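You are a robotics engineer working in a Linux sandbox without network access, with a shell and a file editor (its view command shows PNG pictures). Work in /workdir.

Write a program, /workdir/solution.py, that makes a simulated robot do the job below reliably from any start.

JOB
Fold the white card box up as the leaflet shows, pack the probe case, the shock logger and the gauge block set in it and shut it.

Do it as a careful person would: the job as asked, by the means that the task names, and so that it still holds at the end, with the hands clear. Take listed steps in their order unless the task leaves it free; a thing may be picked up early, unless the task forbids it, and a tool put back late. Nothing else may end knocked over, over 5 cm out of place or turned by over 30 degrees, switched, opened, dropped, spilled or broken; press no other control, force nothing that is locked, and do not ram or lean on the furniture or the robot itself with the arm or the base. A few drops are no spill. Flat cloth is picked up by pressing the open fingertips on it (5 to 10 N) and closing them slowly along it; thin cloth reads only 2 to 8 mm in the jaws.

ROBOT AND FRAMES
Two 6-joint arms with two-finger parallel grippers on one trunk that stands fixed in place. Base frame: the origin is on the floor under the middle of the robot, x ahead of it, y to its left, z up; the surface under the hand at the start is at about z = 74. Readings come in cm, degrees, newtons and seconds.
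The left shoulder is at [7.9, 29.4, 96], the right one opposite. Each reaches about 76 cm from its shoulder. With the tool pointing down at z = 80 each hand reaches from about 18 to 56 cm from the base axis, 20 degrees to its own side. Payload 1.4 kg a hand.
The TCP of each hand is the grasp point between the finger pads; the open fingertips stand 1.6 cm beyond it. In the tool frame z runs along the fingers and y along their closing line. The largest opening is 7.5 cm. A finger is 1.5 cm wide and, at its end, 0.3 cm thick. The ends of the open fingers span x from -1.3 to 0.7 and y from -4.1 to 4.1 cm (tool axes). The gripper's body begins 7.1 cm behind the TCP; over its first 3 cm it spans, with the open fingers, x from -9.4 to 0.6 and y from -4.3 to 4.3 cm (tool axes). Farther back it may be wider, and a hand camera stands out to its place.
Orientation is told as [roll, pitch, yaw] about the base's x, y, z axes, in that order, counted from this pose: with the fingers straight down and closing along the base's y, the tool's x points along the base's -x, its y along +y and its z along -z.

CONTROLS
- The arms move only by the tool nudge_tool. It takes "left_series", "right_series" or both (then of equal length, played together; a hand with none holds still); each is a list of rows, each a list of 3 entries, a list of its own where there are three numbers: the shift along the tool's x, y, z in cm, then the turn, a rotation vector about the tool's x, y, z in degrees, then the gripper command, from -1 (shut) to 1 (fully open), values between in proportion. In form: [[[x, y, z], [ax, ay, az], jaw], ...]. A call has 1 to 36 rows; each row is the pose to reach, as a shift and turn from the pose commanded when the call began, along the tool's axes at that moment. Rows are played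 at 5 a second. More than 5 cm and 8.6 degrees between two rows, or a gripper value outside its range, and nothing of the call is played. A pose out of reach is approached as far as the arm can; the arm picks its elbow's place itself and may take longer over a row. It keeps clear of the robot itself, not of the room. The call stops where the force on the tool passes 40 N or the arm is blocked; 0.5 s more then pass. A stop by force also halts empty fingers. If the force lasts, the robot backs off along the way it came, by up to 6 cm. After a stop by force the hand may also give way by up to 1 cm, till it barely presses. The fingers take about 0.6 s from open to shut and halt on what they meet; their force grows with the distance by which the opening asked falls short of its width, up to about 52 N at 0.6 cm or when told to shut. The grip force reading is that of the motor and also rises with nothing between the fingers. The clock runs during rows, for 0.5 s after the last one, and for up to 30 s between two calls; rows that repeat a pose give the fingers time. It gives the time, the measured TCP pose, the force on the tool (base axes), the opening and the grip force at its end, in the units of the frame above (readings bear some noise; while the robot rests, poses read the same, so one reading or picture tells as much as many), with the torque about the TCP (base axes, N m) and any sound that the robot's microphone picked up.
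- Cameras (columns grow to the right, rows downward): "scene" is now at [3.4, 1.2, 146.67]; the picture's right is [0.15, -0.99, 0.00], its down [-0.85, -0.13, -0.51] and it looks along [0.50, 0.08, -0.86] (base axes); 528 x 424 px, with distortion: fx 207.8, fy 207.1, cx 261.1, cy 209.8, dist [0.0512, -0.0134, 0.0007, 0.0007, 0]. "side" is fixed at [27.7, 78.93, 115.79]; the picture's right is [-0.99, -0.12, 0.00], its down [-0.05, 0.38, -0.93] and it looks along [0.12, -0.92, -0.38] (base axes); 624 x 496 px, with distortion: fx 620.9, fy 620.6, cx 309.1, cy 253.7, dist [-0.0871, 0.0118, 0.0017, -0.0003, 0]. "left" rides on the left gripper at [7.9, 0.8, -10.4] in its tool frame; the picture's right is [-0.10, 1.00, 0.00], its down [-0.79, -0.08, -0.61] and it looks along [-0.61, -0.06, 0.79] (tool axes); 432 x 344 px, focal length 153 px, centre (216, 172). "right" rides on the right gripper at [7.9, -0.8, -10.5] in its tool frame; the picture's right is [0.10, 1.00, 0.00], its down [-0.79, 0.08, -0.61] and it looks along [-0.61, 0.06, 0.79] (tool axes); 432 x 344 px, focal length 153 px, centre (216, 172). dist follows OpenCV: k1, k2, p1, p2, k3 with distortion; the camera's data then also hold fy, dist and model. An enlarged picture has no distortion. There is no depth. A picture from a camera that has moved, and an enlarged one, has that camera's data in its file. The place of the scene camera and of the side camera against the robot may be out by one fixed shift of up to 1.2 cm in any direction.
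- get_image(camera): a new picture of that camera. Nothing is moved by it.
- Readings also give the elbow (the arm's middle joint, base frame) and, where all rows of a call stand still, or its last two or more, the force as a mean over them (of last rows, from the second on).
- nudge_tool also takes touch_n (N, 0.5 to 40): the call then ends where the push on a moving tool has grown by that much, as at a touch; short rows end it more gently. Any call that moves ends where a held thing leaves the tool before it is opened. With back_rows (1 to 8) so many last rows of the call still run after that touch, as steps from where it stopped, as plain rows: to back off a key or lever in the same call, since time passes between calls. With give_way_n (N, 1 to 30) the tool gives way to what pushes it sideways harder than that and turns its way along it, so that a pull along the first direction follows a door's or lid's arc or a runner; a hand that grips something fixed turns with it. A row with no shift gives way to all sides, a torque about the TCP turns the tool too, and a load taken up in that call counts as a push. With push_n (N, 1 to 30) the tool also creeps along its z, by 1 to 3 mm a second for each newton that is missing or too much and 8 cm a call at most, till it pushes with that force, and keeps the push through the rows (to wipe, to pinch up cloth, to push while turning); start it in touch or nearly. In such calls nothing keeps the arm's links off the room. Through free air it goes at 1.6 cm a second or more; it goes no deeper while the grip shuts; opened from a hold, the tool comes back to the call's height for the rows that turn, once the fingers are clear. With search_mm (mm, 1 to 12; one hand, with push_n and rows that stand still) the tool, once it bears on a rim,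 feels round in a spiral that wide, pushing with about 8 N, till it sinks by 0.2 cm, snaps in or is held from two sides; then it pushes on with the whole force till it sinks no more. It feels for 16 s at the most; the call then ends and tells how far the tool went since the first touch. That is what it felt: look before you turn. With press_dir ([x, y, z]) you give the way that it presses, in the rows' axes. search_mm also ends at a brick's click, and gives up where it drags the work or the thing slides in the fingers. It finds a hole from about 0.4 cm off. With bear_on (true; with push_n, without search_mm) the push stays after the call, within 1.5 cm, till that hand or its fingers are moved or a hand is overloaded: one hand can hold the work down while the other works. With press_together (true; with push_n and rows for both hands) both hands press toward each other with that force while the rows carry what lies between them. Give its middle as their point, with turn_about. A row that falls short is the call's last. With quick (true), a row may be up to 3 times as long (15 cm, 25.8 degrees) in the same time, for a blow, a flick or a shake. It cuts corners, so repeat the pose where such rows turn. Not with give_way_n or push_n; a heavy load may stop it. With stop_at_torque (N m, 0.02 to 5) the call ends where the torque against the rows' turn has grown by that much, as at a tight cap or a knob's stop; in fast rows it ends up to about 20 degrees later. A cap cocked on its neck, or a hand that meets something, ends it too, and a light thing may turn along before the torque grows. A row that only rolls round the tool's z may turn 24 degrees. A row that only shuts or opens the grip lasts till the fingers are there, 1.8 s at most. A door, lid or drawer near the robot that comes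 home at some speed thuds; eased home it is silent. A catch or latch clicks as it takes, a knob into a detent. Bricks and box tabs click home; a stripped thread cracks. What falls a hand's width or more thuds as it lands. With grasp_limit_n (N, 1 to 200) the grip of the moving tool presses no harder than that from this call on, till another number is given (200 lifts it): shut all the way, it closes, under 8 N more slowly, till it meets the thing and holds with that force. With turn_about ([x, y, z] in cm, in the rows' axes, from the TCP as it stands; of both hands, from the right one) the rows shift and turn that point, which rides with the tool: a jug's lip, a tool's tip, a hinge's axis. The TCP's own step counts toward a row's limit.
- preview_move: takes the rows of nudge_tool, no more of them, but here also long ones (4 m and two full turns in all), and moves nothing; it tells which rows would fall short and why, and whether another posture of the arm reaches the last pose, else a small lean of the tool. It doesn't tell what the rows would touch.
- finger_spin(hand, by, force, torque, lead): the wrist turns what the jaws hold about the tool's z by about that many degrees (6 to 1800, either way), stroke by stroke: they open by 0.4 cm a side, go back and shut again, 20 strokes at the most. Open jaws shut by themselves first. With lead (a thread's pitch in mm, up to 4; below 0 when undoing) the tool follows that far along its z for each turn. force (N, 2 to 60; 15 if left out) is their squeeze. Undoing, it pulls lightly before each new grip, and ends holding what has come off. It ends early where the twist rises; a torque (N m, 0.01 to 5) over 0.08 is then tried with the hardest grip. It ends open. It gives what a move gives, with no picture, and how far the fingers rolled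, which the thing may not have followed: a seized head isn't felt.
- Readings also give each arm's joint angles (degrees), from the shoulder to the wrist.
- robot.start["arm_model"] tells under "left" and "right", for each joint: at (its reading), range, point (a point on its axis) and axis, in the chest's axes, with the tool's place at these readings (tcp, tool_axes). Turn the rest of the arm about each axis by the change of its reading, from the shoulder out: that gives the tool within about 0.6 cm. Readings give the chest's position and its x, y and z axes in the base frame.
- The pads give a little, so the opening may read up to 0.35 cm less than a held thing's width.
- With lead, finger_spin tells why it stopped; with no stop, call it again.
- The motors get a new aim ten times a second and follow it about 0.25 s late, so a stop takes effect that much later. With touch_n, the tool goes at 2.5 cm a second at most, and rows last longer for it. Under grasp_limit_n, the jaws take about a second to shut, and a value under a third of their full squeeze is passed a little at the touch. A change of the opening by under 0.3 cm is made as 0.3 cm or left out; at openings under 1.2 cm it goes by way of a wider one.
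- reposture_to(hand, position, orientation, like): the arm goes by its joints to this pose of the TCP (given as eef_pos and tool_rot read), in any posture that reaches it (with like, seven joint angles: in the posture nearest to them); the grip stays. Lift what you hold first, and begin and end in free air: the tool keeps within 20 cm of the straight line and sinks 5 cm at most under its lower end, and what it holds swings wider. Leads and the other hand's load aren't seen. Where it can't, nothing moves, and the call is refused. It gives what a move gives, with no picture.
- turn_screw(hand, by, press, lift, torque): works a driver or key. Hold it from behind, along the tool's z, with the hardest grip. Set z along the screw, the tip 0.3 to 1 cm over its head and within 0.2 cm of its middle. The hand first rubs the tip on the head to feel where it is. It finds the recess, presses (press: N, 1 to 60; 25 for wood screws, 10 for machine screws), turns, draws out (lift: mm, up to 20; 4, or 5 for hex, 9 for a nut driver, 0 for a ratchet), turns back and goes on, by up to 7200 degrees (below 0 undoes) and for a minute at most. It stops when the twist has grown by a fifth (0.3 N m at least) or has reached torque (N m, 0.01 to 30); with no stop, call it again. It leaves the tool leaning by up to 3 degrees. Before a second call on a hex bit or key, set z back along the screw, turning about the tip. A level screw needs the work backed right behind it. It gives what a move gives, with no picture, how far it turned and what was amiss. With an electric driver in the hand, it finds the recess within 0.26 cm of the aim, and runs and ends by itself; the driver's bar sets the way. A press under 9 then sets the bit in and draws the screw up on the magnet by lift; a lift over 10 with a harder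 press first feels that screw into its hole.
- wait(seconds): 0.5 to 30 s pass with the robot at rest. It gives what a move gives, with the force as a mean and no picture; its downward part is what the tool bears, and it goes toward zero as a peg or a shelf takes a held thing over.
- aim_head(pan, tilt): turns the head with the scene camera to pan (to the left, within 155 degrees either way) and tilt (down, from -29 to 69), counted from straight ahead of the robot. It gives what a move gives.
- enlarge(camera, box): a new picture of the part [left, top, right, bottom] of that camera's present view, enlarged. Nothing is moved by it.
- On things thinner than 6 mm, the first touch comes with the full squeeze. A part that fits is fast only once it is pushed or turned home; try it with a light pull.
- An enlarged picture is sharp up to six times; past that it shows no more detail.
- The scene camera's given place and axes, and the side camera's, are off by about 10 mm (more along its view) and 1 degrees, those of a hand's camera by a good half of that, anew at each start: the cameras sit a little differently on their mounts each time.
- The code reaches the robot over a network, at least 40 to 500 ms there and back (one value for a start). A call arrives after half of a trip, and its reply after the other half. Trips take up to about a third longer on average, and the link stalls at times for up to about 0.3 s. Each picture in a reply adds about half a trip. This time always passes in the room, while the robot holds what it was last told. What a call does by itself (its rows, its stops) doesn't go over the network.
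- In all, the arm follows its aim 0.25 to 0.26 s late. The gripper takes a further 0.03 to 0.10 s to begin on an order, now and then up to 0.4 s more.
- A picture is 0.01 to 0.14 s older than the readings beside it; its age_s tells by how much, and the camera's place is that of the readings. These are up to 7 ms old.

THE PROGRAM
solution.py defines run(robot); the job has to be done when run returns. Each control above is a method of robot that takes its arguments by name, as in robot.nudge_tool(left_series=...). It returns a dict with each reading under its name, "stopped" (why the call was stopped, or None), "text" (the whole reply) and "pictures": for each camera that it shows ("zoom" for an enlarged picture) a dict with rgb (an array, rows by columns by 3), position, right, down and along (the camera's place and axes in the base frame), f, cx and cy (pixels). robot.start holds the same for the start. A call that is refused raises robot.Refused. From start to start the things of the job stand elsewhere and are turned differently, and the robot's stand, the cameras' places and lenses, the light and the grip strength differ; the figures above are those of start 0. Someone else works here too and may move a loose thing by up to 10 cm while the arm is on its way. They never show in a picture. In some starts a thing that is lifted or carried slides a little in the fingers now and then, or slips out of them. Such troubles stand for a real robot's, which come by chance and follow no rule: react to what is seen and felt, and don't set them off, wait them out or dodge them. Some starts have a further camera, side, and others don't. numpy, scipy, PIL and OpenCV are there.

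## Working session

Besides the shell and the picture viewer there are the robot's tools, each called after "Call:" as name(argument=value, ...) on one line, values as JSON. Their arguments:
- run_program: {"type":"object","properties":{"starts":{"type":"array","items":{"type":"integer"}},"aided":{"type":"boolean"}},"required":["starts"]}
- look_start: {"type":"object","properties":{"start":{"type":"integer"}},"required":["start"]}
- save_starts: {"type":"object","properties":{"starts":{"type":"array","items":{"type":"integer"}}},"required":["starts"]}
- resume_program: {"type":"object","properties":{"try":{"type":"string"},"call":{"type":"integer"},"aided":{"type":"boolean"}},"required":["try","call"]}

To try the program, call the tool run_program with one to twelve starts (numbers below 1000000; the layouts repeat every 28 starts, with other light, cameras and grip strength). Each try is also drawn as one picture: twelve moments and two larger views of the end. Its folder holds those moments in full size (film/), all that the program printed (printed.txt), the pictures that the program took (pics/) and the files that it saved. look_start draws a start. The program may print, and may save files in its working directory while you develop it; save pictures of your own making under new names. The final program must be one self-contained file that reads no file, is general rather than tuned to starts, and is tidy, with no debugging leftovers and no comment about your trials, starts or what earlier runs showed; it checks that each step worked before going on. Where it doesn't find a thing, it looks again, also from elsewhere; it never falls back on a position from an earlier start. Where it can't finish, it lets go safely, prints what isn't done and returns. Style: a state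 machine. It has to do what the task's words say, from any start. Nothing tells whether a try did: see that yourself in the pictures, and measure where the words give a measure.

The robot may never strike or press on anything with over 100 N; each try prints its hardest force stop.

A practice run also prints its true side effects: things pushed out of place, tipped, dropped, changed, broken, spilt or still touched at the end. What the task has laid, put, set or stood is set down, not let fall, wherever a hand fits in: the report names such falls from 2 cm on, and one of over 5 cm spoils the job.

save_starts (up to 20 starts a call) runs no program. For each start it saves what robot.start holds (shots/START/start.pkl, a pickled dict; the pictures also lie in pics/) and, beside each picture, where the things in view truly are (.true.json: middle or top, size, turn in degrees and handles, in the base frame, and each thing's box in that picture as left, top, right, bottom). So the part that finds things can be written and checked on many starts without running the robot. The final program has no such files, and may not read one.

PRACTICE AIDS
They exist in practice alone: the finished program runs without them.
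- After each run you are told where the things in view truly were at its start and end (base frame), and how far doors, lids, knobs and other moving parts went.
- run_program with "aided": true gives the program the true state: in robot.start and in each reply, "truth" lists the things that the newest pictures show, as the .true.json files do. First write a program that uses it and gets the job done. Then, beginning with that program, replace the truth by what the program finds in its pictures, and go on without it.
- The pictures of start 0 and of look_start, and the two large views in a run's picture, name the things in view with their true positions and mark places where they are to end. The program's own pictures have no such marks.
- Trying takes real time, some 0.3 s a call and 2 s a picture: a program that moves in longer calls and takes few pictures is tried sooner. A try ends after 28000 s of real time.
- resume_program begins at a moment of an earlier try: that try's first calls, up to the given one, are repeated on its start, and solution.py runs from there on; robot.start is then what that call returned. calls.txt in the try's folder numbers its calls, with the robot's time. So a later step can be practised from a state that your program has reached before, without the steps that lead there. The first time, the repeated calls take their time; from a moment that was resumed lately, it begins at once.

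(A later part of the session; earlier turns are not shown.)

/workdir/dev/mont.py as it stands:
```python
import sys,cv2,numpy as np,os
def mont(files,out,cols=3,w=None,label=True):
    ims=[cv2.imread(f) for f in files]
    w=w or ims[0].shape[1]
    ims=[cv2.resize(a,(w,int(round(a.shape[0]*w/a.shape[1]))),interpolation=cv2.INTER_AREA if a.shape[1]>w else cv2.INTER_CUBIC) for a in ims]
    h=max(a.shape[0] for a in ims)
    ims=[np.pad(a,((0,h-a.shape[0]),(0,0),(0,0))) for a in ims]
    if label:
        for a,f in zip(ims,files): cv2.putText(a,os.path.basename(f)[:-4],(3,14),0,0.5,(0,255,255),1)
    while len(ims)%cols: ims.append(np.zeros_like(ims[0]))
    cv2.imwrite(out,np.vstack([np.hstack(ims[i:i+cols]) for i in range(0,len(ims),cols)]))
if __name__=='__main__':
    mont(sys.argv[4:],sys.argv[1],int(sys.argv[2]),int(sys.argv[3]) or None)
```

Call:
run_program(starts=[136,137,138,139,140,141,142,143,144,145,159,162])

```text
start 136: the program ran to its end; ended at 1101 s after 519 calls; force stops 1, the hardest at 40 N; side effects: none; picture: runs/110_start136/film.png
truly, at the start (base frame, cm): white card box middle [35.8, -12.7, 74.1], turned 156.0 degrees; probe case middle [34.5, 20.5, 75.4], turned -80.0 degrees; white card box inside top [35.8, -12.8, 74.3], turned 156.0 degrees; shock logger middle [27.0, 18.8, 75.4], turned -73.0 degrees; gauge block set middle [42.0, 22.3, 75.3], turned -75.0 degrees; white card box right side middle [25.2, -7.9, 74.1], turned to 0.0 degrees (shut 90.0, open 0.0); white card box front wall middle [40.2, -3.0, 74.1], turned to -0.0 degrees (shut 90.0, open 0.0); white card box back wall middle [31.5, -22.4, 74.1], turned to -0.0 degrees (shut 90.0, open 0.0); white card box right front ear middle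 [29.6, 1.9, 74.1], turned to -0.0 degrees (shut 90.0, open 0.0); white card box right back ear middle [20.9, -17.6, 74.1], turned to 0.0 degrees (shut 90.0, open 0.0); white card box wall top middle [41.3, -0.4, 74.1], turned to -0.0 degrees (shut 90.0, open 0.0); white card box left side middle [46.4, -17.4, 74.1], turned to 0.0 degrees (shut 90.0, open 0.0); goods tray middle [34.5, 20.5, 74.5], turned -77.0 degrees; white card box inner wall middle [42.4, 2.1, 74.1], turned to 0.0 degrees (shut 90.0, open 0.0); white card box left front ear middle [50.8, -7.6, 74.1], turned to -0.0 degrees (shut 90.0, open 0.0); white card box left back ear middle [42.1, -27.0, 74.1], turned to 0.0 degrees (shut 90.0, open 0.0)
truly, at the end (base frame, cm): white card box middle [40.7, -9.3, 74.1], turned -176.0 degrees; probe case middle [46.2, -9.8, 75.3], turned -86.0 degrees; white card box inside top [40.7, -9.5, 74.3], turned -176.0 degrees; shock logger middle [41.3, -9.3, 75.3], turned -84.0 degrees; gauge block set middle [35.6, -9.6, 75.2], turned -86.0 degrees; goods tray middle [34.5, 20.5, 74.5], turned -77.0 degrees
truly, parts that move: white card box right side turns from 90 (shut) to 0 (open) degrees: 0 at the start, 0 to 148.4 on the way, 89.6 at the end; white card box front wall turns from 90 (shut) to 0 (open) degrees: -0 at the start, -0.1 to 90.5 on the way, 89.4 at the end; white card box back wall turns from 90 (shut) to 0 (open) degrees: -0 at the start, -0.6 to 90.6 on the way, 87.6 at the end; white card box right front ear turns from 90 (shut) to 0 (open) degrees: -0 at the start, -28.1 to 152.7 on the way, 89.6 at the end; white card box right back ear turns from 90 (shut) to 0 (open) degrees: 0 at the start, -28.6 to 153 on the way, 90.8 at the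 end; white card box wall top turns from 90 (shut) to 0 (open) degrees: -0 at the start, -0.2 to 97.5 on the way, 84.3 at the end; white card box left side turns from 90 (shut) to 0 (open) degrees: 0 at the start, 0 to 148.7 on the way, 89.6 at the end; white card box inner wall turns from 90 (shut) to 0 (open) degrees: 0 at the start, -1 to 105.4 on the way, 94.9 at the end
The box is folded, packed and shut.

start 137: the program ran to its end; ended at 1175 s after 542 calls; force stops 1, the hardest at 40 N; side effects: none; picture: runs/110_start137/film.png
truly, at the start (base frame, cm): white card box middle [43.3, -5.2, 74.1], turned 161.0 degrees; probe case middle [39.4, 27.9, 75.4], turned -118.0 degrees; white card box inside top [43.2, -5.3, 74.3], turned 161.0 degrees; shock logger middle [32.4, 31.1, 75.4], turned -111.0 degrees; gauge block set middle [46.4, 24.6, 75.3], turned -113.0 degrees; white card box right side middle [32.2, -1.5, 74.1], turned to 0.0 degrees (shut 90.0, open 0.0); goods tray middle [39.4, 27.9, 74.5], turned -115.0 degrees; white card box right back ear middle [28.9, -11.5, 74.1], turned to 0.0 degrees (shut 90.0, open 0.0); white card box right front ear middle [35.7, 8.7, 74.1], turned to -0.0 degrees (shut 90.0, open 0.0); white card box back wall middle [39.9, -15.3, 74.1], turned to -0.0 degrees (shut 90.0, open 0.0); white card box front wall middle [46.6, 4.9, 74.1], turned to -0.0 degrees (shut 90.0, open 0.0); white card box right lid wing middle [26.5, -21.8, 74.1], turned to 0.0 degrees (shut 90.0, open 0.0); white card box wall top middle [47.5, 7.5, 74.1], turned to -0.0 degrees (shut 90.0, open 0.0); white card box inner wall middle [48.4, 10.1, 74.1], turned to 0.0 degrees (shut 90.0, open 0.0); white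 card box lid middle [36.7, -24.8, 74.1], turned to 0.0 degrees (shut 90.0, open 0.0); white card box left side middle [54.3, -8.9, 74.1], turned to 0.0 degrees (shut 90.0, open 0.0)
truly, at the end (base frame, cm): white card box middle [41.4, -9.8, 74.1], turned -172.0 degrees; probe case middle [46.7, -9.5, 75.3], turned 98.0 degrees; white card box inside top [41.4, -10.0, 74.3], turned -172.0 degrees; shock logger middle [41.8, -9.7, 75.3], turned -82.0 degrees; gauge block set middle [36.2, -10.1, 75.2], turned -82.0 degrees; goods tray middle [39.4, 27.9, 74.5], turned -115.0 degrees
truly, parts that move: white card box right side turns from 90 (shut) to 0 (open) degrees: 0 at the start, 0 to 150.4 on the way, 89.5 at the end; white card box right back ear turns from 90 (shut) to 0 (open) degrees: 0 at the start, -35.9 to 151.4 on the way, 89.6 at the end; white card box right front ear turns from 90 (shut) to 0 (open) degrees: -0 at the start, -35.4 to 158.7 on the way, 89.6 at the end; white card box back wall turns from 90 (shut) to 0 (open) degrees: -0 at the start, -0.3 to 90.5 on the way, 87.6 at the end; white card box front wall turns from 90 (shut) to 0 (open) degrees: -0 at the start, -7 to 90.7 on the way, 89.4 at the end; white card box right lid wing turns from 90 (shut) to 0 (open) degrees: 0 at the start, 0 to 156.6 on the way, 92 at the end; white card box wall top turns from 90 (shut) to 0 (open) degrees: -0 at the start, -0.3 to 97.7 on the way, 85.2 at the end; white card box inner wall turns from 90 (shut) to 0 (open) degrees: 0 at the start, -0.9 to 98.6 on the way, 93.9 at the end
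The box is folded, packed and shut.

start 138: the program ran to its end; ended at 1379 s after 573 calls; force stops 1, the hardest at 40 N; side effects: none; picture: runs/110_start138/film.png
truly, at the start (base frame, cm): white card box middle [48.6, -9.6, 74.1], turned -167.0 degrees; probe case middle [45.9, 22.5, 75.4], turned -178.0 degrees; white card box inside top [48.7, -9.8, 74.3], turned -167.0 degrees; shock logger middle [45.3, 30.2, 75.4], turned -171.0 degrees; gauge block set middle [46.6, 14.8, 75.3], turned -173.0 degrees; white card box right front ear middle [34.9, -1.8, 74.1], turned to -0.0 degrees (shut 90.0, open 0.0); white card box right side middle [37.3, -12.3, 74.1], turned to 0.0 degrees (shut 90.0, open 0.0); white card box front wall middle [46.2, 0.7, 74.1], turned to -0.0 degrees (shut 90.0, open 0.0); white card box wall top middle [45.6, 3.4, 74.1], turned to -0.0 degrees (shut 90.0, open 0.0); white card box right back ear middle [39.8, -22.6, 74.1], turned to 0.0 degrees (shut 90.0, open 0.0); goods tray middle [45.9, 22.5, 74.5], turned -175.0 degrees; white card box inner wall middle [45.0, 6.1, 74.1], turned to 0.0 degrees (shut 90.0, open 0.0); white card box back wall middle [51.1, -20.0, 74.1], turned to -0.0 degrees (shut 90.0, open 0.0); white card box left front ear middle [57.5, 3.5, 74.1], turned to -0.0 degrees (shut 90.0, open 0.0); white card box right lid wing middle [43.1, -32.5, 74.1], turned to 0.0 degrees (shut 90.0, open 0.0); white card box left side middle [59.9, -7.0, 74.1], turned to 0.0 degrees (shut 90.0, open 0.0)
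truly, at the end (base frame, cm): white card box middle [40.0, -11.1, 74.1], turned 179.0 degrees; probe case middle [45.3, -11.8, 75.3], turned 90.0 degrees; white card box inside top [40.0, -11.3, 74.3], turned 179.0 degrees; shock logger middle [40.7, -10.5, 75.3], turned 90.0 degrees; gauge block set middle [34.9, -10.6, 75.2], turned 89.0 degrees; goods tray middle [45.9, 22.5, 74.5], turned -175.0 degrees
truly, parts that move: white card box right front ear turns from 90 (shut) to 0 (open) degrees: -0 at the start, -32.5 to 155 on the way, 89.6 at the end; white card box right side turns from 90 (shut) to 0 (open) degrees: 0 at the start, 0 to 149.5 on the way, 89.6 at the end; white card box front wall turns from 90 (shut) to 0 (open) degrees: -0 at the start, -0.2 to 90.6 on the way, 89.5 at the end; white card box wall top turns from 90 (shut) to 0 (open) degrees: -0 at the start, -0.3 to 97.6 on the way, 81.7 at the end; white card box right back ear turns from 90 (shut) to 0 (open) degrees: 0 at the start, -33 to 154.7 on the way, 89.5 at the end; white card box inner wall turns from 90 (shut) to 0 (open) degrees: 0 at the start, -0.9 to 109.5 on the way, 97.4 at the end; white card box back wall turns from 90 (shut) to 0 (open) degrees: -0 at the start, -0.5 to 90.6 on the way, 87.5 at the end; white card box left front ear turns from 90 (shut) to 0 (open) degrees: -0 at the start, -44.6 to 151.2 on the way, 89.6 at the end
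Could not pack: the probe case slipped from the grip.
The box is folded, packed and shut.

start 139: the program ran to its end; ended at 1293 s after 527 calls; force stops 0; side effects: none; picture: runs/110_start139/film.png
truly, at the start (base frame, cm): white card box middle [37.6, -15.8, 74.1], turned 142.0 degrees; probe case middle [49.1, 17.9, 75.4], turned -1.0 degrees; white card box inside top [37.5, -15.9, 74.3], turned 142.0 degrees; shock logger middle [49.3, 10.2, 75.4], turned 6.0 degrees; gauge block set middle [48.9, 25.6, 75.3], turned 4.0 degrees; white card box right side middle [28.5, -8.6, 74.1], turned to 0.0 degrees (shut 90.0, open 0.0); white card box right back ear middle [21.9, -16.9, 74.1], turned to 0.0 degrees (shut 90.0, open 0.0); white card box right front ear middle [35.1, -0.1, 74.1], turned to -0.0 degrees (shut 90.0, open 0.0); white card box back wall middle [31.0, -24.1, 74.1], turned to -0.0 degrees (shut 90.0, open 0.0); white card box front wall middle [44.2, -7.4, 74.1], turned to -0.0 degrees (shut 90.0, open 0.0); white card box right lid wing middle [16.2, -25.7, 74.1], turned to 0.0 degrees (shut 90.0, open 0.0); white card box wall top middle [45.9, -5.2, 74.1], turned to -0.0 degrees (shut 90.0, open 0.0); white card box inner wall middle [47.6, -3.1, 74.1], turned to -0.0 degrees (shut 90.0, open 0.0); white card box lid middle [24.7, -32.0, 74.1], turned to -0.0 degrees (shut 90.0, open 0.0); white card box left side middle [46.7, -23.0, 74.1], turned to 0.0 degrees (shut 90.0, open 0.0); white card box left back ear middle [40.1, -31.3, 74.1], turned to 0.0 degrees (shut 90.0, open 0.0)
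truly, at the end (base frame, cm): white card box middle [40.0, -12.4, 74.1], turned 178.0 degrees; probe case middle [45.4, -13.1, 75.3], turned -92.0 degrees; white card box inside top [40.0, -12.6, 74.3], turned 178.0 degrees; shock logger middle [40.7, -12.1, 75.3], turned -92.0 degrees; gauge block set middle [35.3, -11.7, 75.2], turned -91.0 degrees
truly, parts that move: white card box right side turns from 90 (shut) to 0 (open) degrees: 0 at the start, 0 to 148.9 on the way, 89.6 at the end; white card box right back ear turns from 90 (shut) to 0 (open) degrees: 0 at the start, -30.4 to 154.8 on the way, 90.2 at the end; white card box right front ear turns from 90 (shut) to 0 (open) degrees: -0 at the start, -29.9 to 150.2 on the way, 89.6 at the end; white card box back wall turns from 90 (shut) to 0 (open) degrees: -0 at the start, -0.5 to 90.5 on the way, 87.6 at the end; white card box front wall turns from 90 (shut) to 0 (open) degrees: -0 at the start, -0.7 to 90.6 on the way, 89.5 at the end; white card box right lid wing turns from 90 (shut) to 0 (open) degrees: 0 at the start, 0 to 153.9 on the way, 90.7 at the end; white card box wall top turns from 90 (shut) to 0 (open) degrees: -0 at the start, -0.3 to 97.7 on the way, 82.7 at the end; white card box inner wall turns from 90 (shut) to 0 (open) degrees: -0 at the start, -1.3 to 107 on the way, 96.4 at the end
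Could not fold sides: a hand was held up on its way back.
The box is folded, packed and shut.

start 140: the program ran to its end; ended at 1093 s after 485 calls; force stops 0; side effects: none; picture: runs/110_start140/film.png
truly, at the start (base frame, cm): white card box middle [39.1, -13.5, 74.1], turned 180.0 degrees; probe case middle [40.9, 23.1, 75.4], turned -91.0 degrees; white card box inside top [39.1, -13.7, 74.3], turned 180.0 degrees; shock logger middle [33.2, 22.9, 75.4], turned -84.0 degrees; gauge block set middle [48.6, 23.4, 75.3], turned -86.0 degrees; white card box right side middle [27.5, -13.4, 74.1], turned to 0.0 degrees (shut 90.0, open 0.0); white card box right front ear middle [27.6, -2.6, 74.1], turned to -0.0 degrees (shut 90.0, open 0.0); white card box front wall middle [39.2, -2.9, 74.1], turned to -0.0 degrees (shut 90.0, open 0.0); white card box wall top middle [39.2, -0.1, 74.1], turned to -0.0 degrees (shut 90.0, open 0.0); white card box inner wall middle [39.2, 2.7, 74.1], turned to 0.0 degrees (shut 90.0, open 0.0); goods tray middle [40.9, 23.1, 74.5], turned -88.0 degrees; white card box right back ear middle [27.4, -24.0, 74.1], turned to 0.0 degrees (shut 90.0, open 0.0); white card box back wall middle [39.0, -24.1, 74.1], turned to -0.0 degrees (shut 90.0, open 0.0); white card box left side middle [50.7, -13.6, 74.1], turned to 0.0 degrees (shut 90.0, open 0.0); white card box left front ear middle [50.8, -2.8, 74.1], turned to -0.0 degrees (shut 90.0, open 0.0); white card box left back ear middle [50.6, -24.2, 74.1], turned to 0.0 degrees (shut 90.0, open 0.0)
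truly, at the end (base frame, cm): white card box middle [39.9, -10.6, 74.1], turned -179.0 degrees; probe case middle [45.1, -11.5, 75.3], turned -90.0 degrees; white card box inside top [39.9, -10.8, 74.3], turned -179.0 degrees; shock logger middle [40.3, -10.4, 75.3], turned -90.0 degrees; gauge block set middle [34.9, -10.4, 75.2], turned -89.0 degrees; goods tray middle [40.9, 23.1, 74.5], turned -88.0 degrees
truly, parts that move: white card box right side turns from 90 (shut) to 0 (open) degrees: 0 at the start, 0 to 148.9 on the way, 89.6 at the end; white card box right front ear turns from 90 (shut) to 0 (open) degrees: -0 at the start, -29.9 to 154.6 on the way, 89.6 at the end; white card box front wall turns from 90 (shut) to 0 (open) degrees: -0 at the start, -0.5 to 90.5 on the way, 89.5 at the end; white card box wall top turns from 90 (shut) to 0 (open) degrees: -0 at the start, -0.3 to 98 on the way, 82.7 at the end; white card box inner wall turns from 90 (shut) to 0 (open) degrees: 0 at the start, -1.1 to 107.2 on the way, 96.4 at the end; white card box right back ear turns from 90 (shut) to 0 (open) degrees: 0 at the start, -30.4 to 154.7 on the way, 90.1 at the end; white card box back wall turns from 90 (shut) to 0 (open) degrees: -0 at the start, -0.2 to 90.5 on the way, 87.6 at the end; white card box left side turns from 90 (shut) to 0 (open) degrees: 0 at the start, 0 to 151.3 on the way, 89.6 at the end
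The box is folded, packed and shut.

start 141: the program ran to its end; ended at 1232 s after 495 calls; force stops 0; side effects: none; picture: runs/110_start141/film.png
truly, at the start (base frame, cm): white card box middle [37.6, -16.6, 74.1], turned -175.0 degrees; probe case middle [47.9, 18.3, 75.4], turned 76.0 degrees; white card box inside top [37.6, -16.8, 74.3], turned -175.0 degrees; shock logger middle [55.5, 16.9, 75.4], turned 83.0 degrees; gauge block set middle [40.4, 19.8, 75.3], turned 81.0 degrees; white card box right front ear middle [25.1, -6.9, 74.1], turned to -0.0 degrees (shut 90.0, open 0.0); white card box right side middle [26.0, -17.6, 74.1], turned to 0.0 degrees (shut 90.0, open 0.0); white card box front wall middle [36.7, -6.0, 74.1], turned to -0.0 degrees (shut 90.0, open 0.0); white card box wall top middle [36.4, -3.3, 74.1], turned to -0.0 degrees (shut 90.0, open 0.0); white card box inner wall middle [36.2, -0.5, 74.1], turned to 0.0 degrees (shut 90.0, open 0.0); white card box right back ear middle [26.9, -28.1, 74.1], turned to 0.0 degrees (shut 90.0, open 0.0); white card box back wall middle [38.4, -27.2, 74.1], turned to -0.0 degrees (shut 90.0, open 0.0); white card box left front ear middle [48.2, -4.9, 74.1], turned to -0.0 degrees (shut 90.0, open 0.0); white card box left side middle [49.1, -15.7, 74.1], turned to 0.0 degrees (shut 90.0, open 0.0); white card box right lid wing middle [28.8, -38.5, 74.1], turned to 0.0 degrees (shut 90.0, open 0.0); white card box left back ear middle [50.0, -26.2, 74.1], turned to 0.0 degrees (shut 90.0, open 0.0)
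truly, at the end (base frame, cm): white card box middle [40.6, -11.5, 74.1], turned -176.0 degrees; probe case middle [45.8, -11.6, 75.3], turned 94.0 degrees; white card box inside top [40.6, -11.7, 74.3], turned -176.0 degrees; shock logger middle [41.6, -11.3, 75.3], turned 94.0 degrees; gauge block set middle [35.5, -11.2, 75.2], turned 95.0 degrees
truly, parts that move: white card box right front ear turns from 90 (shut) to 0 (open) degrees: -0 at the start, -30.4 to 155.7 on the way, 89.6 at the end; white card box right side turns from 90 (shut) to 0 (open) degrees: 0 at the start, 0 to 149 on the way, 89.6 at the end; white card box front wall turns from 90 (shut) to 0 (open) degrees: -0 at the start, -0.2 to 90.6 on the way, 89.4 at the end; white card box wall top turns from 90 (shut) to 0 (open) degrees: -0 at the start, -0.3 to 97.9 on the way, 83.7 at the end; white card box inner wall turns from 90 (shut) to 0 (open) degrees: 0 at the start, 0 to 106.5 on the way, 95.4 at the end; white card box right back ear turns from 90 (shut) to 0 (open) degrees: 0 at the start, -31 to 153.2 on the way, 89.7 at the end; white card box back wall turns from 90 (shut) to 0 (open) degrees: -0 at the start, -0.4 to 90.5 on the way, 87.5 at the end; white card box left front ear turns from 90 (shut) to 0 (open) degrees: -0 at the start, -45.4 to 155.5 on the way, 89.6 at the end
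The box is folded, packed and shut.

start 142: the program ran to its end; ended at 1199 s after 525 calls; force stops 0; side effects: none; picture: runs/110_start142/film.png
truly, at the start (base frame, cm): white card box middle [42.7, -17.7, 74.1], turned 163.0 degrees; probe case middle [36.5, 15.1, 75.4], turned 69.0 degrees; white card box inside top [42.6, -17.9, 74.3], turned 163.0 degrees; shock logger middle [43.8, 12.6, 75.4], turned 76.0 degrees; gauge block set middle [29.2, 17.5, 75.3], turned 74.0 degrees; white card box right side middle [31.6, -14.3, 74.1], turned to 0.0 degrees (shut 90.0, open 0.0); white card box right back ear middle [28.4, -24.4, 74.1], turned to 0.0 degrees (shut 90.0, open 0.0); white card box right front ear middle [34.8, -4.0, 74.1], turned to -0.0 degrees (shut 90.0, open 0.0); white card box back wall middle [39.5, -27.9, 74.1], turned to -0.0 degrees (shut 90.0, open 0.0); white card box front wall middle [45.8, -7.6, 74.1], turned to -0.0 degrees (shut 90.0, open 0.0); white card box wall top middle [46.7, -4.9, 74.1], turned to -0.0 degrees (shut 90.0, open 0.0); white card box inner wall middle [47.5, -2.3, 74.1], turned to 0.0 degrees (shut 90.0, open 0.0); white card box left side middle [53.8, -21.2, 74.1], turned to 0.0 degrees (shut 90.0, open 0.0); white card box left back ear middle [50.6, -31.3, 74.1], turned to 0.0 degrees (shut 90.0, open 0.0); white card box right lid wing middle [26.3, -34.7, 74.1], turned to 0.0 degrees (shut 90.0, open 0.0); white card box lid middle [36.5, -37.5, 74.1], turned to 0.0 degrees (shut 90.0, open 0.0)
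truly, at the end (base frame, cm): white card box middle [43.0, -10.7, 74.1], turned -176.0 degrees; probe case middle [48.5, -10.2, 75.3], turned 94.0 degrees; white card box inside top [43.0, -10.8, 74.3], turned -176.0 degrees; shock logger middle [44.0, -9.5, 75.3], turned 94.0 degrees; gauge block set middle [38.0, -8.6, 75.2], turned 89.0 degrees; goods tray middle [36.5, 15.1, 74.5], turned 72.0 degrees
truly, parts that move: white card box right side turns from 90 (shut) to 0 (open) degrees: 0 at the start, 0 to 148.6 on the way, 89.6 at the end; white card box right back ear turns from 90 (shut) to 0 (open) degrees: 0 at the start, -29.1 to 156.2 on the way, 90.6 at the end; white card box right front ear turns from 90 (shut) to 0 (open) degrees: -0 at the start, -28.6 to 152.1 on the way, 89.6 at the end; white card box back wall turns from 90 (shut) to 0 (open) degrees: -0 at the start, -0.7 to 90.6 on the way, 87.6 at the end; white card box front wall turns from 90 (shut) to 0 (open) degrees: -0 at the start, -0.2 to 90.6 on the way, 89.5 at the end; white card box wall top turns from 90 (shut) to 0 (open) degrees: -0 at the start, -0.3 to 98 on the way, 82.9 at the end; white card box inner wall turns from 90 (shut) to 0 (open) degrees: 0 at the start, 0 to 106.2 on the way, 96.2 at the end; white card box left side turns from 90 (shut) to 0 (open) degrees: 0 at the start, 0 to 151.8 on the way, 89.2 at the end
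The box is folded, packed and shut.

start 143: the program ran to its end; ended at 1209 s after 534 calls; force stops 1, the hardest at 40 N; side effects: none; picture: runs/110_start143/film.png
truly, at the start (base frame, cm): white card box middle [41.3, -16.2, 74.1], turned -169.0 degrees; probe case middle [37.7, 18.4, 75.4], turned 67.0 degrees; white card box inside top [41.3, -16.4, 74.3], turned -169.0 degrees; shock logger middle [44.9, 15.7, 75.4], turned 74.0 degrees; gauge block set middle [30.5, 21.1, 75.3], turned 72.0 degrees; white card box right side middle [29.9, -18.4, 74.1], turned to 0.0 degrees (shut 90.0, open 0.0); white card box right front ear middle [27.9, -7.8, 74.1], turned to -0.0 degrees (shut 90.0, open 0.0); goods tray middle [37.7, 18.4, 74.5], turned 70.0 degrees; white card box front wall middle [39.3, -5.8, 74.1], turned to -0.0 degrees (shut 90.0, open 0.0); white card box wall top middle [38.8, -3.0, 74.1], turned to -0.0 degrees (shut 90.0, open 0.0); white card box inner wall middle [38.3, -0.4, 74.1], turned to 0.0 degrees (shut 90.0, open 0.0); white card box right back ear middle [31.9, -28.8, 74.1], turned to 0.0 degrees (shut 90.0, open 0.0); white card box back wall middle [43.3, -26.7, 74.1], turned to -0.0 degrees (shut 90.0, open 0.0); white card box left side middle [52.7, -14.1, 74.1], turned to 0.0 degrees (shut 90.0, open 0.0); white card box left front ear middle [50.7, -3.5, 74.1], turned to -0.0 degrees (shut 90.0, open 0.0); white card box right lid wing middle [34.8, -38.9, 74.1], turned to 0.0 degrees (shut 90.0, open 0.0)
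truly, at the end (base frame, cm): white card box middle [40.1, -9.5, 74.1], turned -179.0 degrees; probe case middle [45.6, -10.5, 75.3], turned 91.0 degrees; white card box inside top [40.1, -9.7, 74.3], turned -179.0 degrees; shock logger middle [40.7, -9.6, 75.3], turned 90.0 degrees; gauge block set middle [35.3, -9.4, 75.2], turned 91.0 degrees; goods tray middle [37.7, 18.4, 74.5], turned 70.0 degrees
truly, parts that move: white card box right side turns from 90 (shut) to 0 (open) degrees: 0 at the start, 0 to 148.7 on the way, 89.6 at the end; white card box right front ear turns from 90 (shut) to 0 (open) degrees: -0 at the start, -29.1 to 152.3 on the way, 89.6 at the end; white card box front wall turns from 90 (shut) to 0 (open) degrees: -0 at the start, -0.2 to 90.6 on the way, 89.4 at the end; white card box wall top turns from 90 (shut) to 0 (open) degrees: -0 at the start, -0.3 to 97.5 on the way, 83.6 at the end; white card box inner wall turns from 90 (shut) to 0 (open) degrees: 0 at the start, -1.2 to 104.8 on the way, 95.5 at the end; white card box right back ear turns from 90 (shut) to 0 (open) degrees: 0 at the start, -29.6 to 146.6 on the way, 89.4 at the end; white card box back wall turns from 90 (shut) to 0 (open) degrees: -0 at the start, -0.3 to 90.5 on the way, 87.6 at the end; white card box left side turns from 90 (shut) to 0 (open) degrees: 0 at the start, 0 to 150.2 on the way, 89.6 at the end
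The box is folded, packed and shut.

start 144: the program ran to its end; ended at 1341 s after 565 calls; force stops 0; side effects: none; picture: runs/110_start144/film.png
truly, at the start (base frame, cm): white card box middle [32.8, -4.0, 74.1], turned 159.0 degrees; probe case middle [41.6, 24.8, 75.4], turned 79.0 degrees; white card box inside top [32.8, -4.1, 74.3], turned 159.0 degrees; shock logger middle [49.2, 23.6, 75.4], turned 86.0 degrees; gauge block set middle [34.0, 25.9, 75.3], turned 84.0 degrees; goods tray middle [41.6, 24.8, 74.5], turned 82.0 degrees; white card box right side middle [22.0, 0.2, 74.1], turned to 0.0 degrees (shut 90.0, open 0.0); white card box back wall middle [29.0, -13.9, 74.1], turned to -0.0 degrees (shut 90.0, open 0.0); white card box right back ear middle [18.2, -9.6, 74.1], turned to 0.0 degrees (shut 90.0, open 0.0); white card box inner wall middle [38.7, 11.1, 74.1], turned to 0.0 degrees (shut 90.0, open 0.0); white card box right front ear middle [25.9, 10.3, 74.1], turned to -0.0 degrees (shut 90.0, open 0.0); white card box wall top middle [37.7, 8.5, 74.1], turned to -0.0 degrees (shut 90.0, open 0.0); white card box front wall middle [36.7, 5.9, 74.1], turned to -0.0 degrees (shut 90.0, open 0.0); white card box left side middle [43.7, -8.2, 74.1], turned to 0.0 degrees (shut 90.0, open 0.0); white card box lid middle [25.3, -23.3, 74.1], turned to 0.0 degrees (shut 90.0, open 0.0); white card box left back ear middle [39.8, -18.0, 74.1], turned to 0.0 degrees (shut 90.0, open 0.0)
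truly, at the end (base frame, cm): white card box middle [39.4, -10.1, 74.1], turned -176.0 degrees; probe case middle [44.5, -10.5, 75.3], turned 94.0 degrees; white card box inside top [39.5, -10.3, 74.3], turned -176.0 degrees; shock logger middle [40.4, -9.7, 75.3], turned 93.0 degrees; gauge block set middle [34.4, -10.5, 75.2], turned 95.0 degrees; goods tray middle [41.6, 24.8, 74.5], turned 82.0 degrees
truly, parts that move: white card box right side turns from 90 (shut) to 0 (open) degrees: 0 at the start, 0 to 149.7 on the way, 89.6 at the end; white card box back wall turns from 90 (shut) to 0 (open) degrees: -0 at the start, -0.9 to 90.5 on the way, 87.6 at the end; white card box right back ear turns from 90 (shut) to 0 (open) degrees: 0 at the start, -33.4 to 155.4 on the way, 90.1 at the end; white card box inner wall turns from 90 (shut) to 0 (open) degrees: 0 at the start, 0 to 107.6 on the way, 95.5 at the end; white card box right front ear turns from 90 (shut) to 0 (open) degrees: -0 at the start, -32.9 to 149.8 on the way, 89.6 at the end; white card box wall top turns from 90 (shut) to 0 (open) degrees: -0 at the start, -0.2 to 97.4 on the way, 83.6 at the end; white card box front wall turns from 90 (shut) to 0 (open) degrees: -0 at the start, -1.1 to 89.9 on the way, 89.4 at the end; white card box left side turns from 90 (shut) to 0 (open) degrees: 0 at the start, 0 to 153.2 on the way, 90.3 at the end
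The box is folded, packed and shut.

start 145: the program ran to its end; ended at 1119 s after 519 calls; force stops 2, the hardest at 40 N; side effects: none; picture: runs/110_start145/film.png
truly, at the start (base frame, cm): white card box middle [44.9, -15.8, 74.1], turned 158.0 degrees; probe case middle [44.0, 16.9, 75.4], turned -86.0 degrees; white card box inside top [44.9, -15.9, 74.3], turned 158.0 degrees; shock logger middle [36.3, 16.0, 75.4], turned -79.0 degrees; gauge block set middle [51.6, 17.9, 75.3], turned -81.0 degrees; white card box right side middle [34.2, -11.4, 74.1], turned to 0.0 degrees (shut 90.0, open 0.0); white card box right back ear middle [30.2, -21.2, 74.1], turned to 0.0 degrees (shut 90.0, open 0.0); goods tray middle [44.0, 16.9, 74.5], turned -83.0 degrees; white card box back wall middle [40.9, -25.6, 74.1], turned to -0.0 degrees (shut 90.0, open 0.0); white card box right front ear middle [38.2, -1.4, 74.1], turned to -0.0 degrees (shut 90.0, open 0.0); white card box front wall middle [48.9, -5.9, 74.1], turned to -0.0 degrees (shut 90.0, open 0.0); white card box right lid wing middle [27.2, -31.3, 74.1], turned to 0.0 degrees (shut 90.0, open 0.0); white card box lid middle [37.1, -35.0, 74.1], turned to 0.0 degrees (shut 90.0, open 0.0); white card box wall top middle [50.0, -3.3, 74.1], turned to -0.0 degrees (shut 90.0, open 0.0); white card box left side middle [55.7, -20.1, 74.1], turned to 0.0 degrees (shut 90.0, open 0.0); white card box left back ear middle [51.7, -29.9, 74.1], turned to 0.0 degrees (shut 90.0, open 0.0)
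truly, at the end (base frame, cm): white card box middle [39.1, -10.4, 74.1], turned -179.0 degrees; probe case middle [44.6, -11.1, 75.3], turned -89.0 degrees; white card box inside top [39.1, -10.6, 74.3], turned -179.0 degrees; shock logger middle [39.9, -10.5, 75.3], turned -91.0 degrees; gauge block set middle [34.1, -10.1, 75.2], turned -88.0 degrees
truly, parts that move: white card box right side turns from 90 (shut) to 0 (open) degrees: 0 at the start, 0 to 150.1 on the way, 89.6 at the end; white card box right back ear turns from 90 (shut) to 0 (open) degrees: 0 at the start, -35.1 to 155 on the way, 90.3 at the end; white card box back wall turns from 90 (shut) to 0 (open) degrees: -0 at the start, -0.7 to 90.5 on the way, 87.5 at the end; white card box right front ear turns from 90 (shut) to 0 (open) degrees: -0 at the start, -34.6 to 155.8 on the way, 89.6 at the end; white card box front wall turns from 90 (shut) to 0 (open) degrees: -0 at the start, -0.2 to 90.5 on the way, 89.4 at the end; white card box right lid wing turns from 90 (shut) to 0 (open) degrees: 0 at the start, 0 to 159 on the way, 93.6 at the end; white card box lid turns from 90 (shut) to 0 (open) degrees: 0 at the start, -0.2 to 93.2 on the way, 93.2 at the end; white card box wall top turns from 90 (shut) to 0 (open) degrees: -0 at the start, -0.4 to 98.3 on the way, 83.8 at the end
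The box is folded, packed and shut.

start 159: the program ran to its end; ended at 1105 s after 501 calls; force stops 0; side effects: none; picture: runs/110_start159/film.png
truly, at the start (base frame, cm): white card box middle [34.5, -22.2, 74.1], turned -162.0 degrees; probe case middle [36.3, 11.8, 75.4], turned 94.0 degrees; white card box inside top [34.6, -22.3, 74.3], turned -162.0 degrees; shock logger middle [43.9, 12.8, 75.4], turned 101.0 degrees; gauge block set middle [28.7, 10.9, 75.3], turned 99.0 degrees; white card box front wall middle [31.3, -12.1, 74.1], turned to -0.0 degrees (shut 90.0, open 0.0); white card box wall top middle [30.5, -9.4, 74.1], turned to -0.0 degrees (shut 90.0, open 0.0); white card box inner wall middle [29.6, -6.8, 74.1], turned to 0.0 degrees (shut 90.0, open 0.0); goods tray middle [36.3, 11.8, 74.5], turned 97.0 degrees; white card box right front ear middle [20.2, -15.5, 74.1], turned to -0.0 degrees (shut 90.0, open 0.0); white card box left front ear middle [42.3, -8.4, 74.1], turned to -0.0 degrees (shut 90.0, open 0.0); white card box right side middle [23.5, -25.7, 74.1], turned to 0.0 degrees (shut 90.0, open 0.0); white card box left side middle [45.6, -18.7, 74.1], turned to 0.0 degrees (shut 90.0, open 0.0); white card box back wall middle [37.8, -32.3, 74.1], turned to -0.0 degrees (shut 90.0, open 0.0); white card box right back ear middle [26.7, -35.8, 74.1], turned to 0.0 degrees (shut 90.0, open 0.0); white card box left back ear middle [48.8, -28.7, 74.1], turned to 0.0 degrees (shut 90.0, open 0.0)
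truly, at the end (base frame, cm): white card box middle [41.4, -10.9, 74.1], turned -177.0 degrees; probe case middle [46.8, -10.9, 75.3], turned 94.0 degrees; white card box inside top [41.4, -11.0, 74.3], turned -177.0 degrees; shock logger middle [42.2, -10.7, 75.3], turned 93.0 degrees; gauge block set middle [36.4, -10.4, 75.2], turned 93.0 degrees; goods tray middle [36.3, 11.8, 74.5], turned 97.0 degrees
truly, parts that move: white card box front wall turns from 90 (shut) to 0 (open) degrees: -0 at the start, -0.1 to 91 on the way, 89.4 at the end; white card box wall top turns from 90 (shut) to 0 (open) degrees: -0 at the start, -0.3 to 98.1 on the way, 83.8 at the end; white card box inner wall turns from 90 (shut) to 0 (open) degrees: 0 at the start, 0 to 104 on the way, 95.3 at the end; white card box right front ear turns from 90 (shut) to 0 (open) degrees: -0 at the start, -30.4 to 149.5 on the way, 89.6 at the end; white card box left front ear turns from 90 (shut) to 0 (open) degrees: -0 at the start, -51.5 to 158.5 on the way, 89.6 at the end; white card box right side turns from 90 (shut) to 0 (open) degrees: 0 at the start, 0 to 149 on the way, 89.6 at the end; white card box left side turns from 90 (shut) to 0 (open) degrees: 0 at the start, 0 to 155.1 on the way, 90.9 at the end; white card box back wall turns from 90 (shut) to 0 (open) degrees: -0 at the start, -0.6 to 90.5 on the way, 87.6 at the end
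The box is folded, packed and shut.

start 162: the program ran to its end; ended at 1407 s after 626 calls; force stops 0; side effects: none; picture: runs/110_start162/film.png
truly, at the start (base frame, cm): white card box middle [38.8, -15.6, 74.1], turned 148.0 degrees; probe case middle [39.3, 13.1, 75.4], turned 96.0 degrees; white card box inside top [38.7, -15.7, 74.3], turned 148.0 degrees; shock logger middle [47.0, 14.3, 75.4], turned 103.0 degrees; gauge block set middle [31.7, 11.9, 75.3], turned 101.0 degrees; white card box back wall middle [33.2, -24.6, 74.1], turned to -0.0 degrees (shut 90.0, open 0.0); white card box right side middle [29.0, -9.4, 74.1], turned to 0.0 degrees (shut 90.0, open 0.0); white card box right back ear middle [23.4, -18.4, 74.1], turned to 0.0 degrees (shut 90.0, open 0.0); white card box front wall middle [44.4, -6.6, 74.1], turned to -0.0 degrees (shut 90.0, open 0.0); white card box left side middle [48.6, -21.7, 74.1], turned to 0.0 degrees (shut 90.0, open 0.0); white card box wall top middle [45.9, -4.2, 74.1], turned to -0.0 degrees (shut 90.0, open 0.0); white card box right front ear middle [34.7, -0.3, 74.1], turned to -0.0 degrees (shut 90.0, open 0.0); white card box left back ear middle [43.0, -30.7, 74.1], turned to 0.0 degrees (shut 90.0, open 0.0); white card box inner wall middle [47.4, -1.9, 74.1], turned to 0.0 degrees (shut 90.0, open 0.0); white card box lid middle [27.8, -33.1, 74.1], turned to 0.0 degrees (shut 90.0, open 0.0); white card box left front ear middle [54.3, -12.6, 74.1], turned to -0.0 degrees (shut 90.0, open 0.0)
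truly, at the end (base frame, cm): white card box middle [40.1, -10.7, 74.1], turned -179.0 degrees; probe case middle [44.9, -10.4, 76.0], turned 90.0 degrees; white card box inside top [40.1, -10.9, 74.3], turned -179.0 degrees; shock logger middle [40.7, -10.4, 75.3], turned 89.0 degrees; gauge block set middle [35.0, -10.4, 75.2], turned 91.0 degrees
truly, parts that move: white card box back wall turns from 90 (shut) to 0 (open) degrees: -0 at the start, -0.9 to 90.6 on the way, 87.5 at the end; white card box right side turns from 90 (shut) to 0 (open) degrees: 0 at the start, 0 to 149 on the way, 89.4 at the end; white card box right back ear turns from 90 (shut) to 0 (open) degrees: 0 at the start, -30.9 to 153.3 on the way, 89.8 at the end; white card box front wall turns from 90 (shut) to 0 (open) degrees: -0 at the start, -4.6 to 90.7 on the way, 89.4 at the end; white card box left side turns from 90 (shut) to 0 (open) degrees: 0 at the start, 0 to 150.8 on the way, 89.5 at the end; white card box wall top turns from 90 (shut) to 0 (open) degrees: -0 at the start, -0.3 to 97.7 on the way, 85.2 at the end; white card box right front ear turns from 90 (shut) to 0 (open) degrees: -0 at the start, -30.3 to 154.8 on the way, 89.6 at the end; white card box left back ear turns from 90 (shut) to 0 (open) degrees: 0 at the start, -37.6 to 154.8 on the way, 91.9 at the end
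Could not pack: the probe case slipped from the grip.
Could not pack: the probe case slipped from the grip.
Could not pack: the shock logger slipped from the grip.
The box is folded, packed and shut.
```

```bash
cd /workdir; L=""; for r in runs/110_start*; do L="$L $(ls $r/pics/*_left.png | sort -t/ -k4 -n | tail -1)"; done; echo $L; python3 dev/mont.py /tmp/a.png 4 432 $L; ls runs/110_start162/pics | sort -n | grep png | tail -62 | tr '\n' ' '
```

```text
runs/110_start136/pics/574_left.png runs/110_start137/pics/597_left.png runs/110_start138/pics/631_left.png runs/110_start139/pics/582_left.png runs/110_start140/pics/539_left.png runs/110_start141/pics/550_left.png runs/110_start142/pics/581_left.png runs/110_start143/pics/589_left.png runs/110_start144/pics/622_left.png runs/110_start145/pics/571_left.png runs/110_start159/pics/555_left.png runs/110_start162/pics/681_left.png
427_right.png 436_right.png 438_right.png 446_right.png 449_right.png 451_right.png 453_right.png 458_right.png 460_right.png 466_right.png 468_right.png 473_right.png 475_right.png 481_right.png 494_left.png 497_left.png 502_left.png 512_scene.png 513_zoom.png 515_left.png 517_left.png 518_left.png 522_left.png 527_left.png 535_scene.png 536_zoom.png 538_left.png 541_right.png 545_right.png 547_right.png 551_right.png 553_right.png 557_right.png 562_left.png 563_left.png 566_left.png 571_left.png 579_left.png 584_left.png 585_left.png 589_left.png 594_left.png 604_scene.png 605_zoom.png 607_left.png 610_right.png 614_right.png 617_left.png 618_left.png 621_left.png 625_left.png 633_left.png 637_left.png 638_left.png 642_left.png 647_left.png 655_left.png 659_left.png 660_left.png 665_left.png 679_left.png 681_left.png 
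```

View /tmp/a.png

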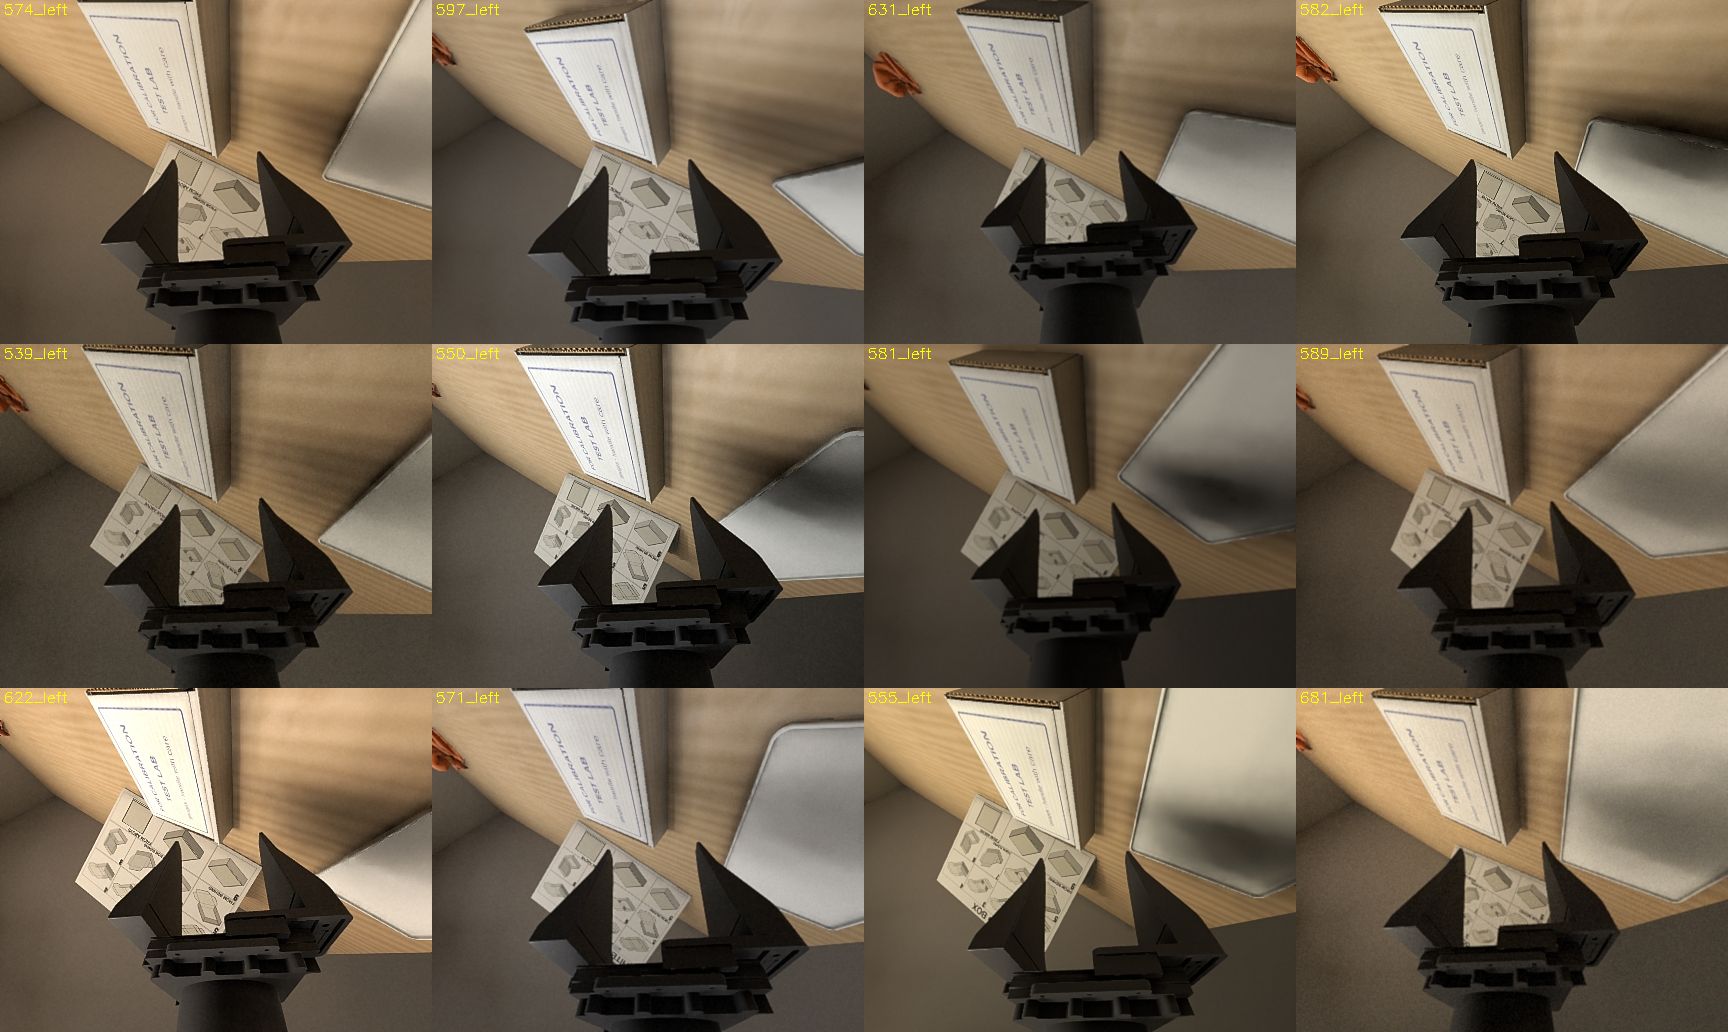

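```bash
cd /workdir; R=runs/110_start162/pics; python3 dev/mont.py /tmp/a.png 4 432 $R/502_left.png $R/513_zoom.png $R/517_left.png $R/527_left.png $R/536_zoom.png $R/562_left.png $R/571_left.png $R/585_left.png $R/605_zoom.png $R/618_left.png $R/638_left.png $R/660_left.png; cat runs/110_start162/printed.txt; sed -n '440,540p' runs/110_start162/calls.txt | tr '\n' ';' | cut -c1-2500
```

```text
Could not pack: the probe case slipped from the grip.
Could not pack: the probe case slipped from the grip.
Could not pack: the shock logger slipped from the grip.
The box is folded, packed and shut.
440 1084.2 s wait;441 1084.5 s get_image;442 1085.5 s preview_move;443 1089.4 s nudge_tool;444 1089.6 s get_image;445 1090.1 s preview_move;446 1090.3 s preview_move;447 1091.9 s nudge_tool;448 1093.1 s wait;449 1093.3 s get_image;450 1093.7 s preview_move;451 1095.0 s nudge_tool;452 1098.2 s nudge_tool;453 1099.7 s nudge_tool;454 1102.1 s nudge_tool;455 1103.1 s nudge_tool;456 1105.4 s nudge_tool;457 1109.5 s nudge_tool;458 1110.8 s aim_head;459 1111.0 s get_image;460 1111.3 s enlarge;461 1116.3 s nudge_tool;462 1116.5 s get_image;463 1120.3 s nudge_tool;464 1120.6 s get_image;465 1121.0 s get_image;466 1121.5 s preview_move;467 1124.2 s nudge_tool;468 1125.4 s wait;469 1125.6 s get_image;470 1126.1 s preview_move;471 1126.4 s preview_move;472 1127.9 s nudge_tool;473 1129.1 s wait;474 1129.3 s get_image;475 1129.8 s preview_move;476 1131.1 s nudge_tool;477 1134.2 s nudge_tool;478 1137.1 s nudge_tool;479 1138.0 s nudge_tool;480 1142.3 s nudge_tool;481 1143.7 s aim_head;482 1143.9 s get_image;483 1144.2 s enlarge;484 1149.2 s nudge_tool;485 1149.4 s get_image;486 1154.2 s nudge_tool;487 1158.8 s nudge_tool;488 1159.0 s get_image;489 1162.6 s nudge_tool;490 1165.3 s nudge_tool;491 1168.6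 s nudge_tool;492 1168.8 s get_image;493 1171.8 s nudge_tool;494 1172.0 s get_image;495 1175.8 s nudge_tool;496 1178.1 s nudge_tool;497 1181.4 s nudge_tool;498 1181.6 s get_image;499 1184.5 s nudge_tool;500 1184.7 s get_image;501 1188.6 s nudge_tool;502 1190.9 s nudge_tool;503 1194.2 s nudge_tool;504 1194.6 s get_image;505 1199.0 s nudge_tool;506 1204.5 s nudge_tool;507 1205.8 s wait;508 1206.0 s get_image;509 1206.4 s get_image;510 1206.9 s preview_move;511 1209.6 s nudge_tool;512 1209.8 s get_image;513 1210.2 s preview_move;514 1210.5 s preview_move;515 1212.2 s nudge_tool;516 1213.5 s wait;517 1213.7 s get_image;518 1214.1 s preview_move;519 1215.4 s nudge_tool;520 1216.6 s wait;521 1220.2 s nudge_tool;522 1222.1 s nudge_tool;523 1224.9 s nudge_tool;524 1226.1 s wait;525 1226.3 s get_image;526 1229.5 s nudge_tool;527 1231.7 s nudge_tool;528 1233.0 s nudge_tool;529 1234.2 s wait;530 1234.5 s get_image;531 1234.9 s get_image;532 1235.3 s preview_move;533 1238.7 s nudge_tool;534 1239.9 s wait;535 1240.1 s get_image;536 1240.5 s preview_move;537 1241.0 s preview_move;538 1242.5 s nudge_tool;539 1243.7 s wait;540 1243.9 s get_image;
```

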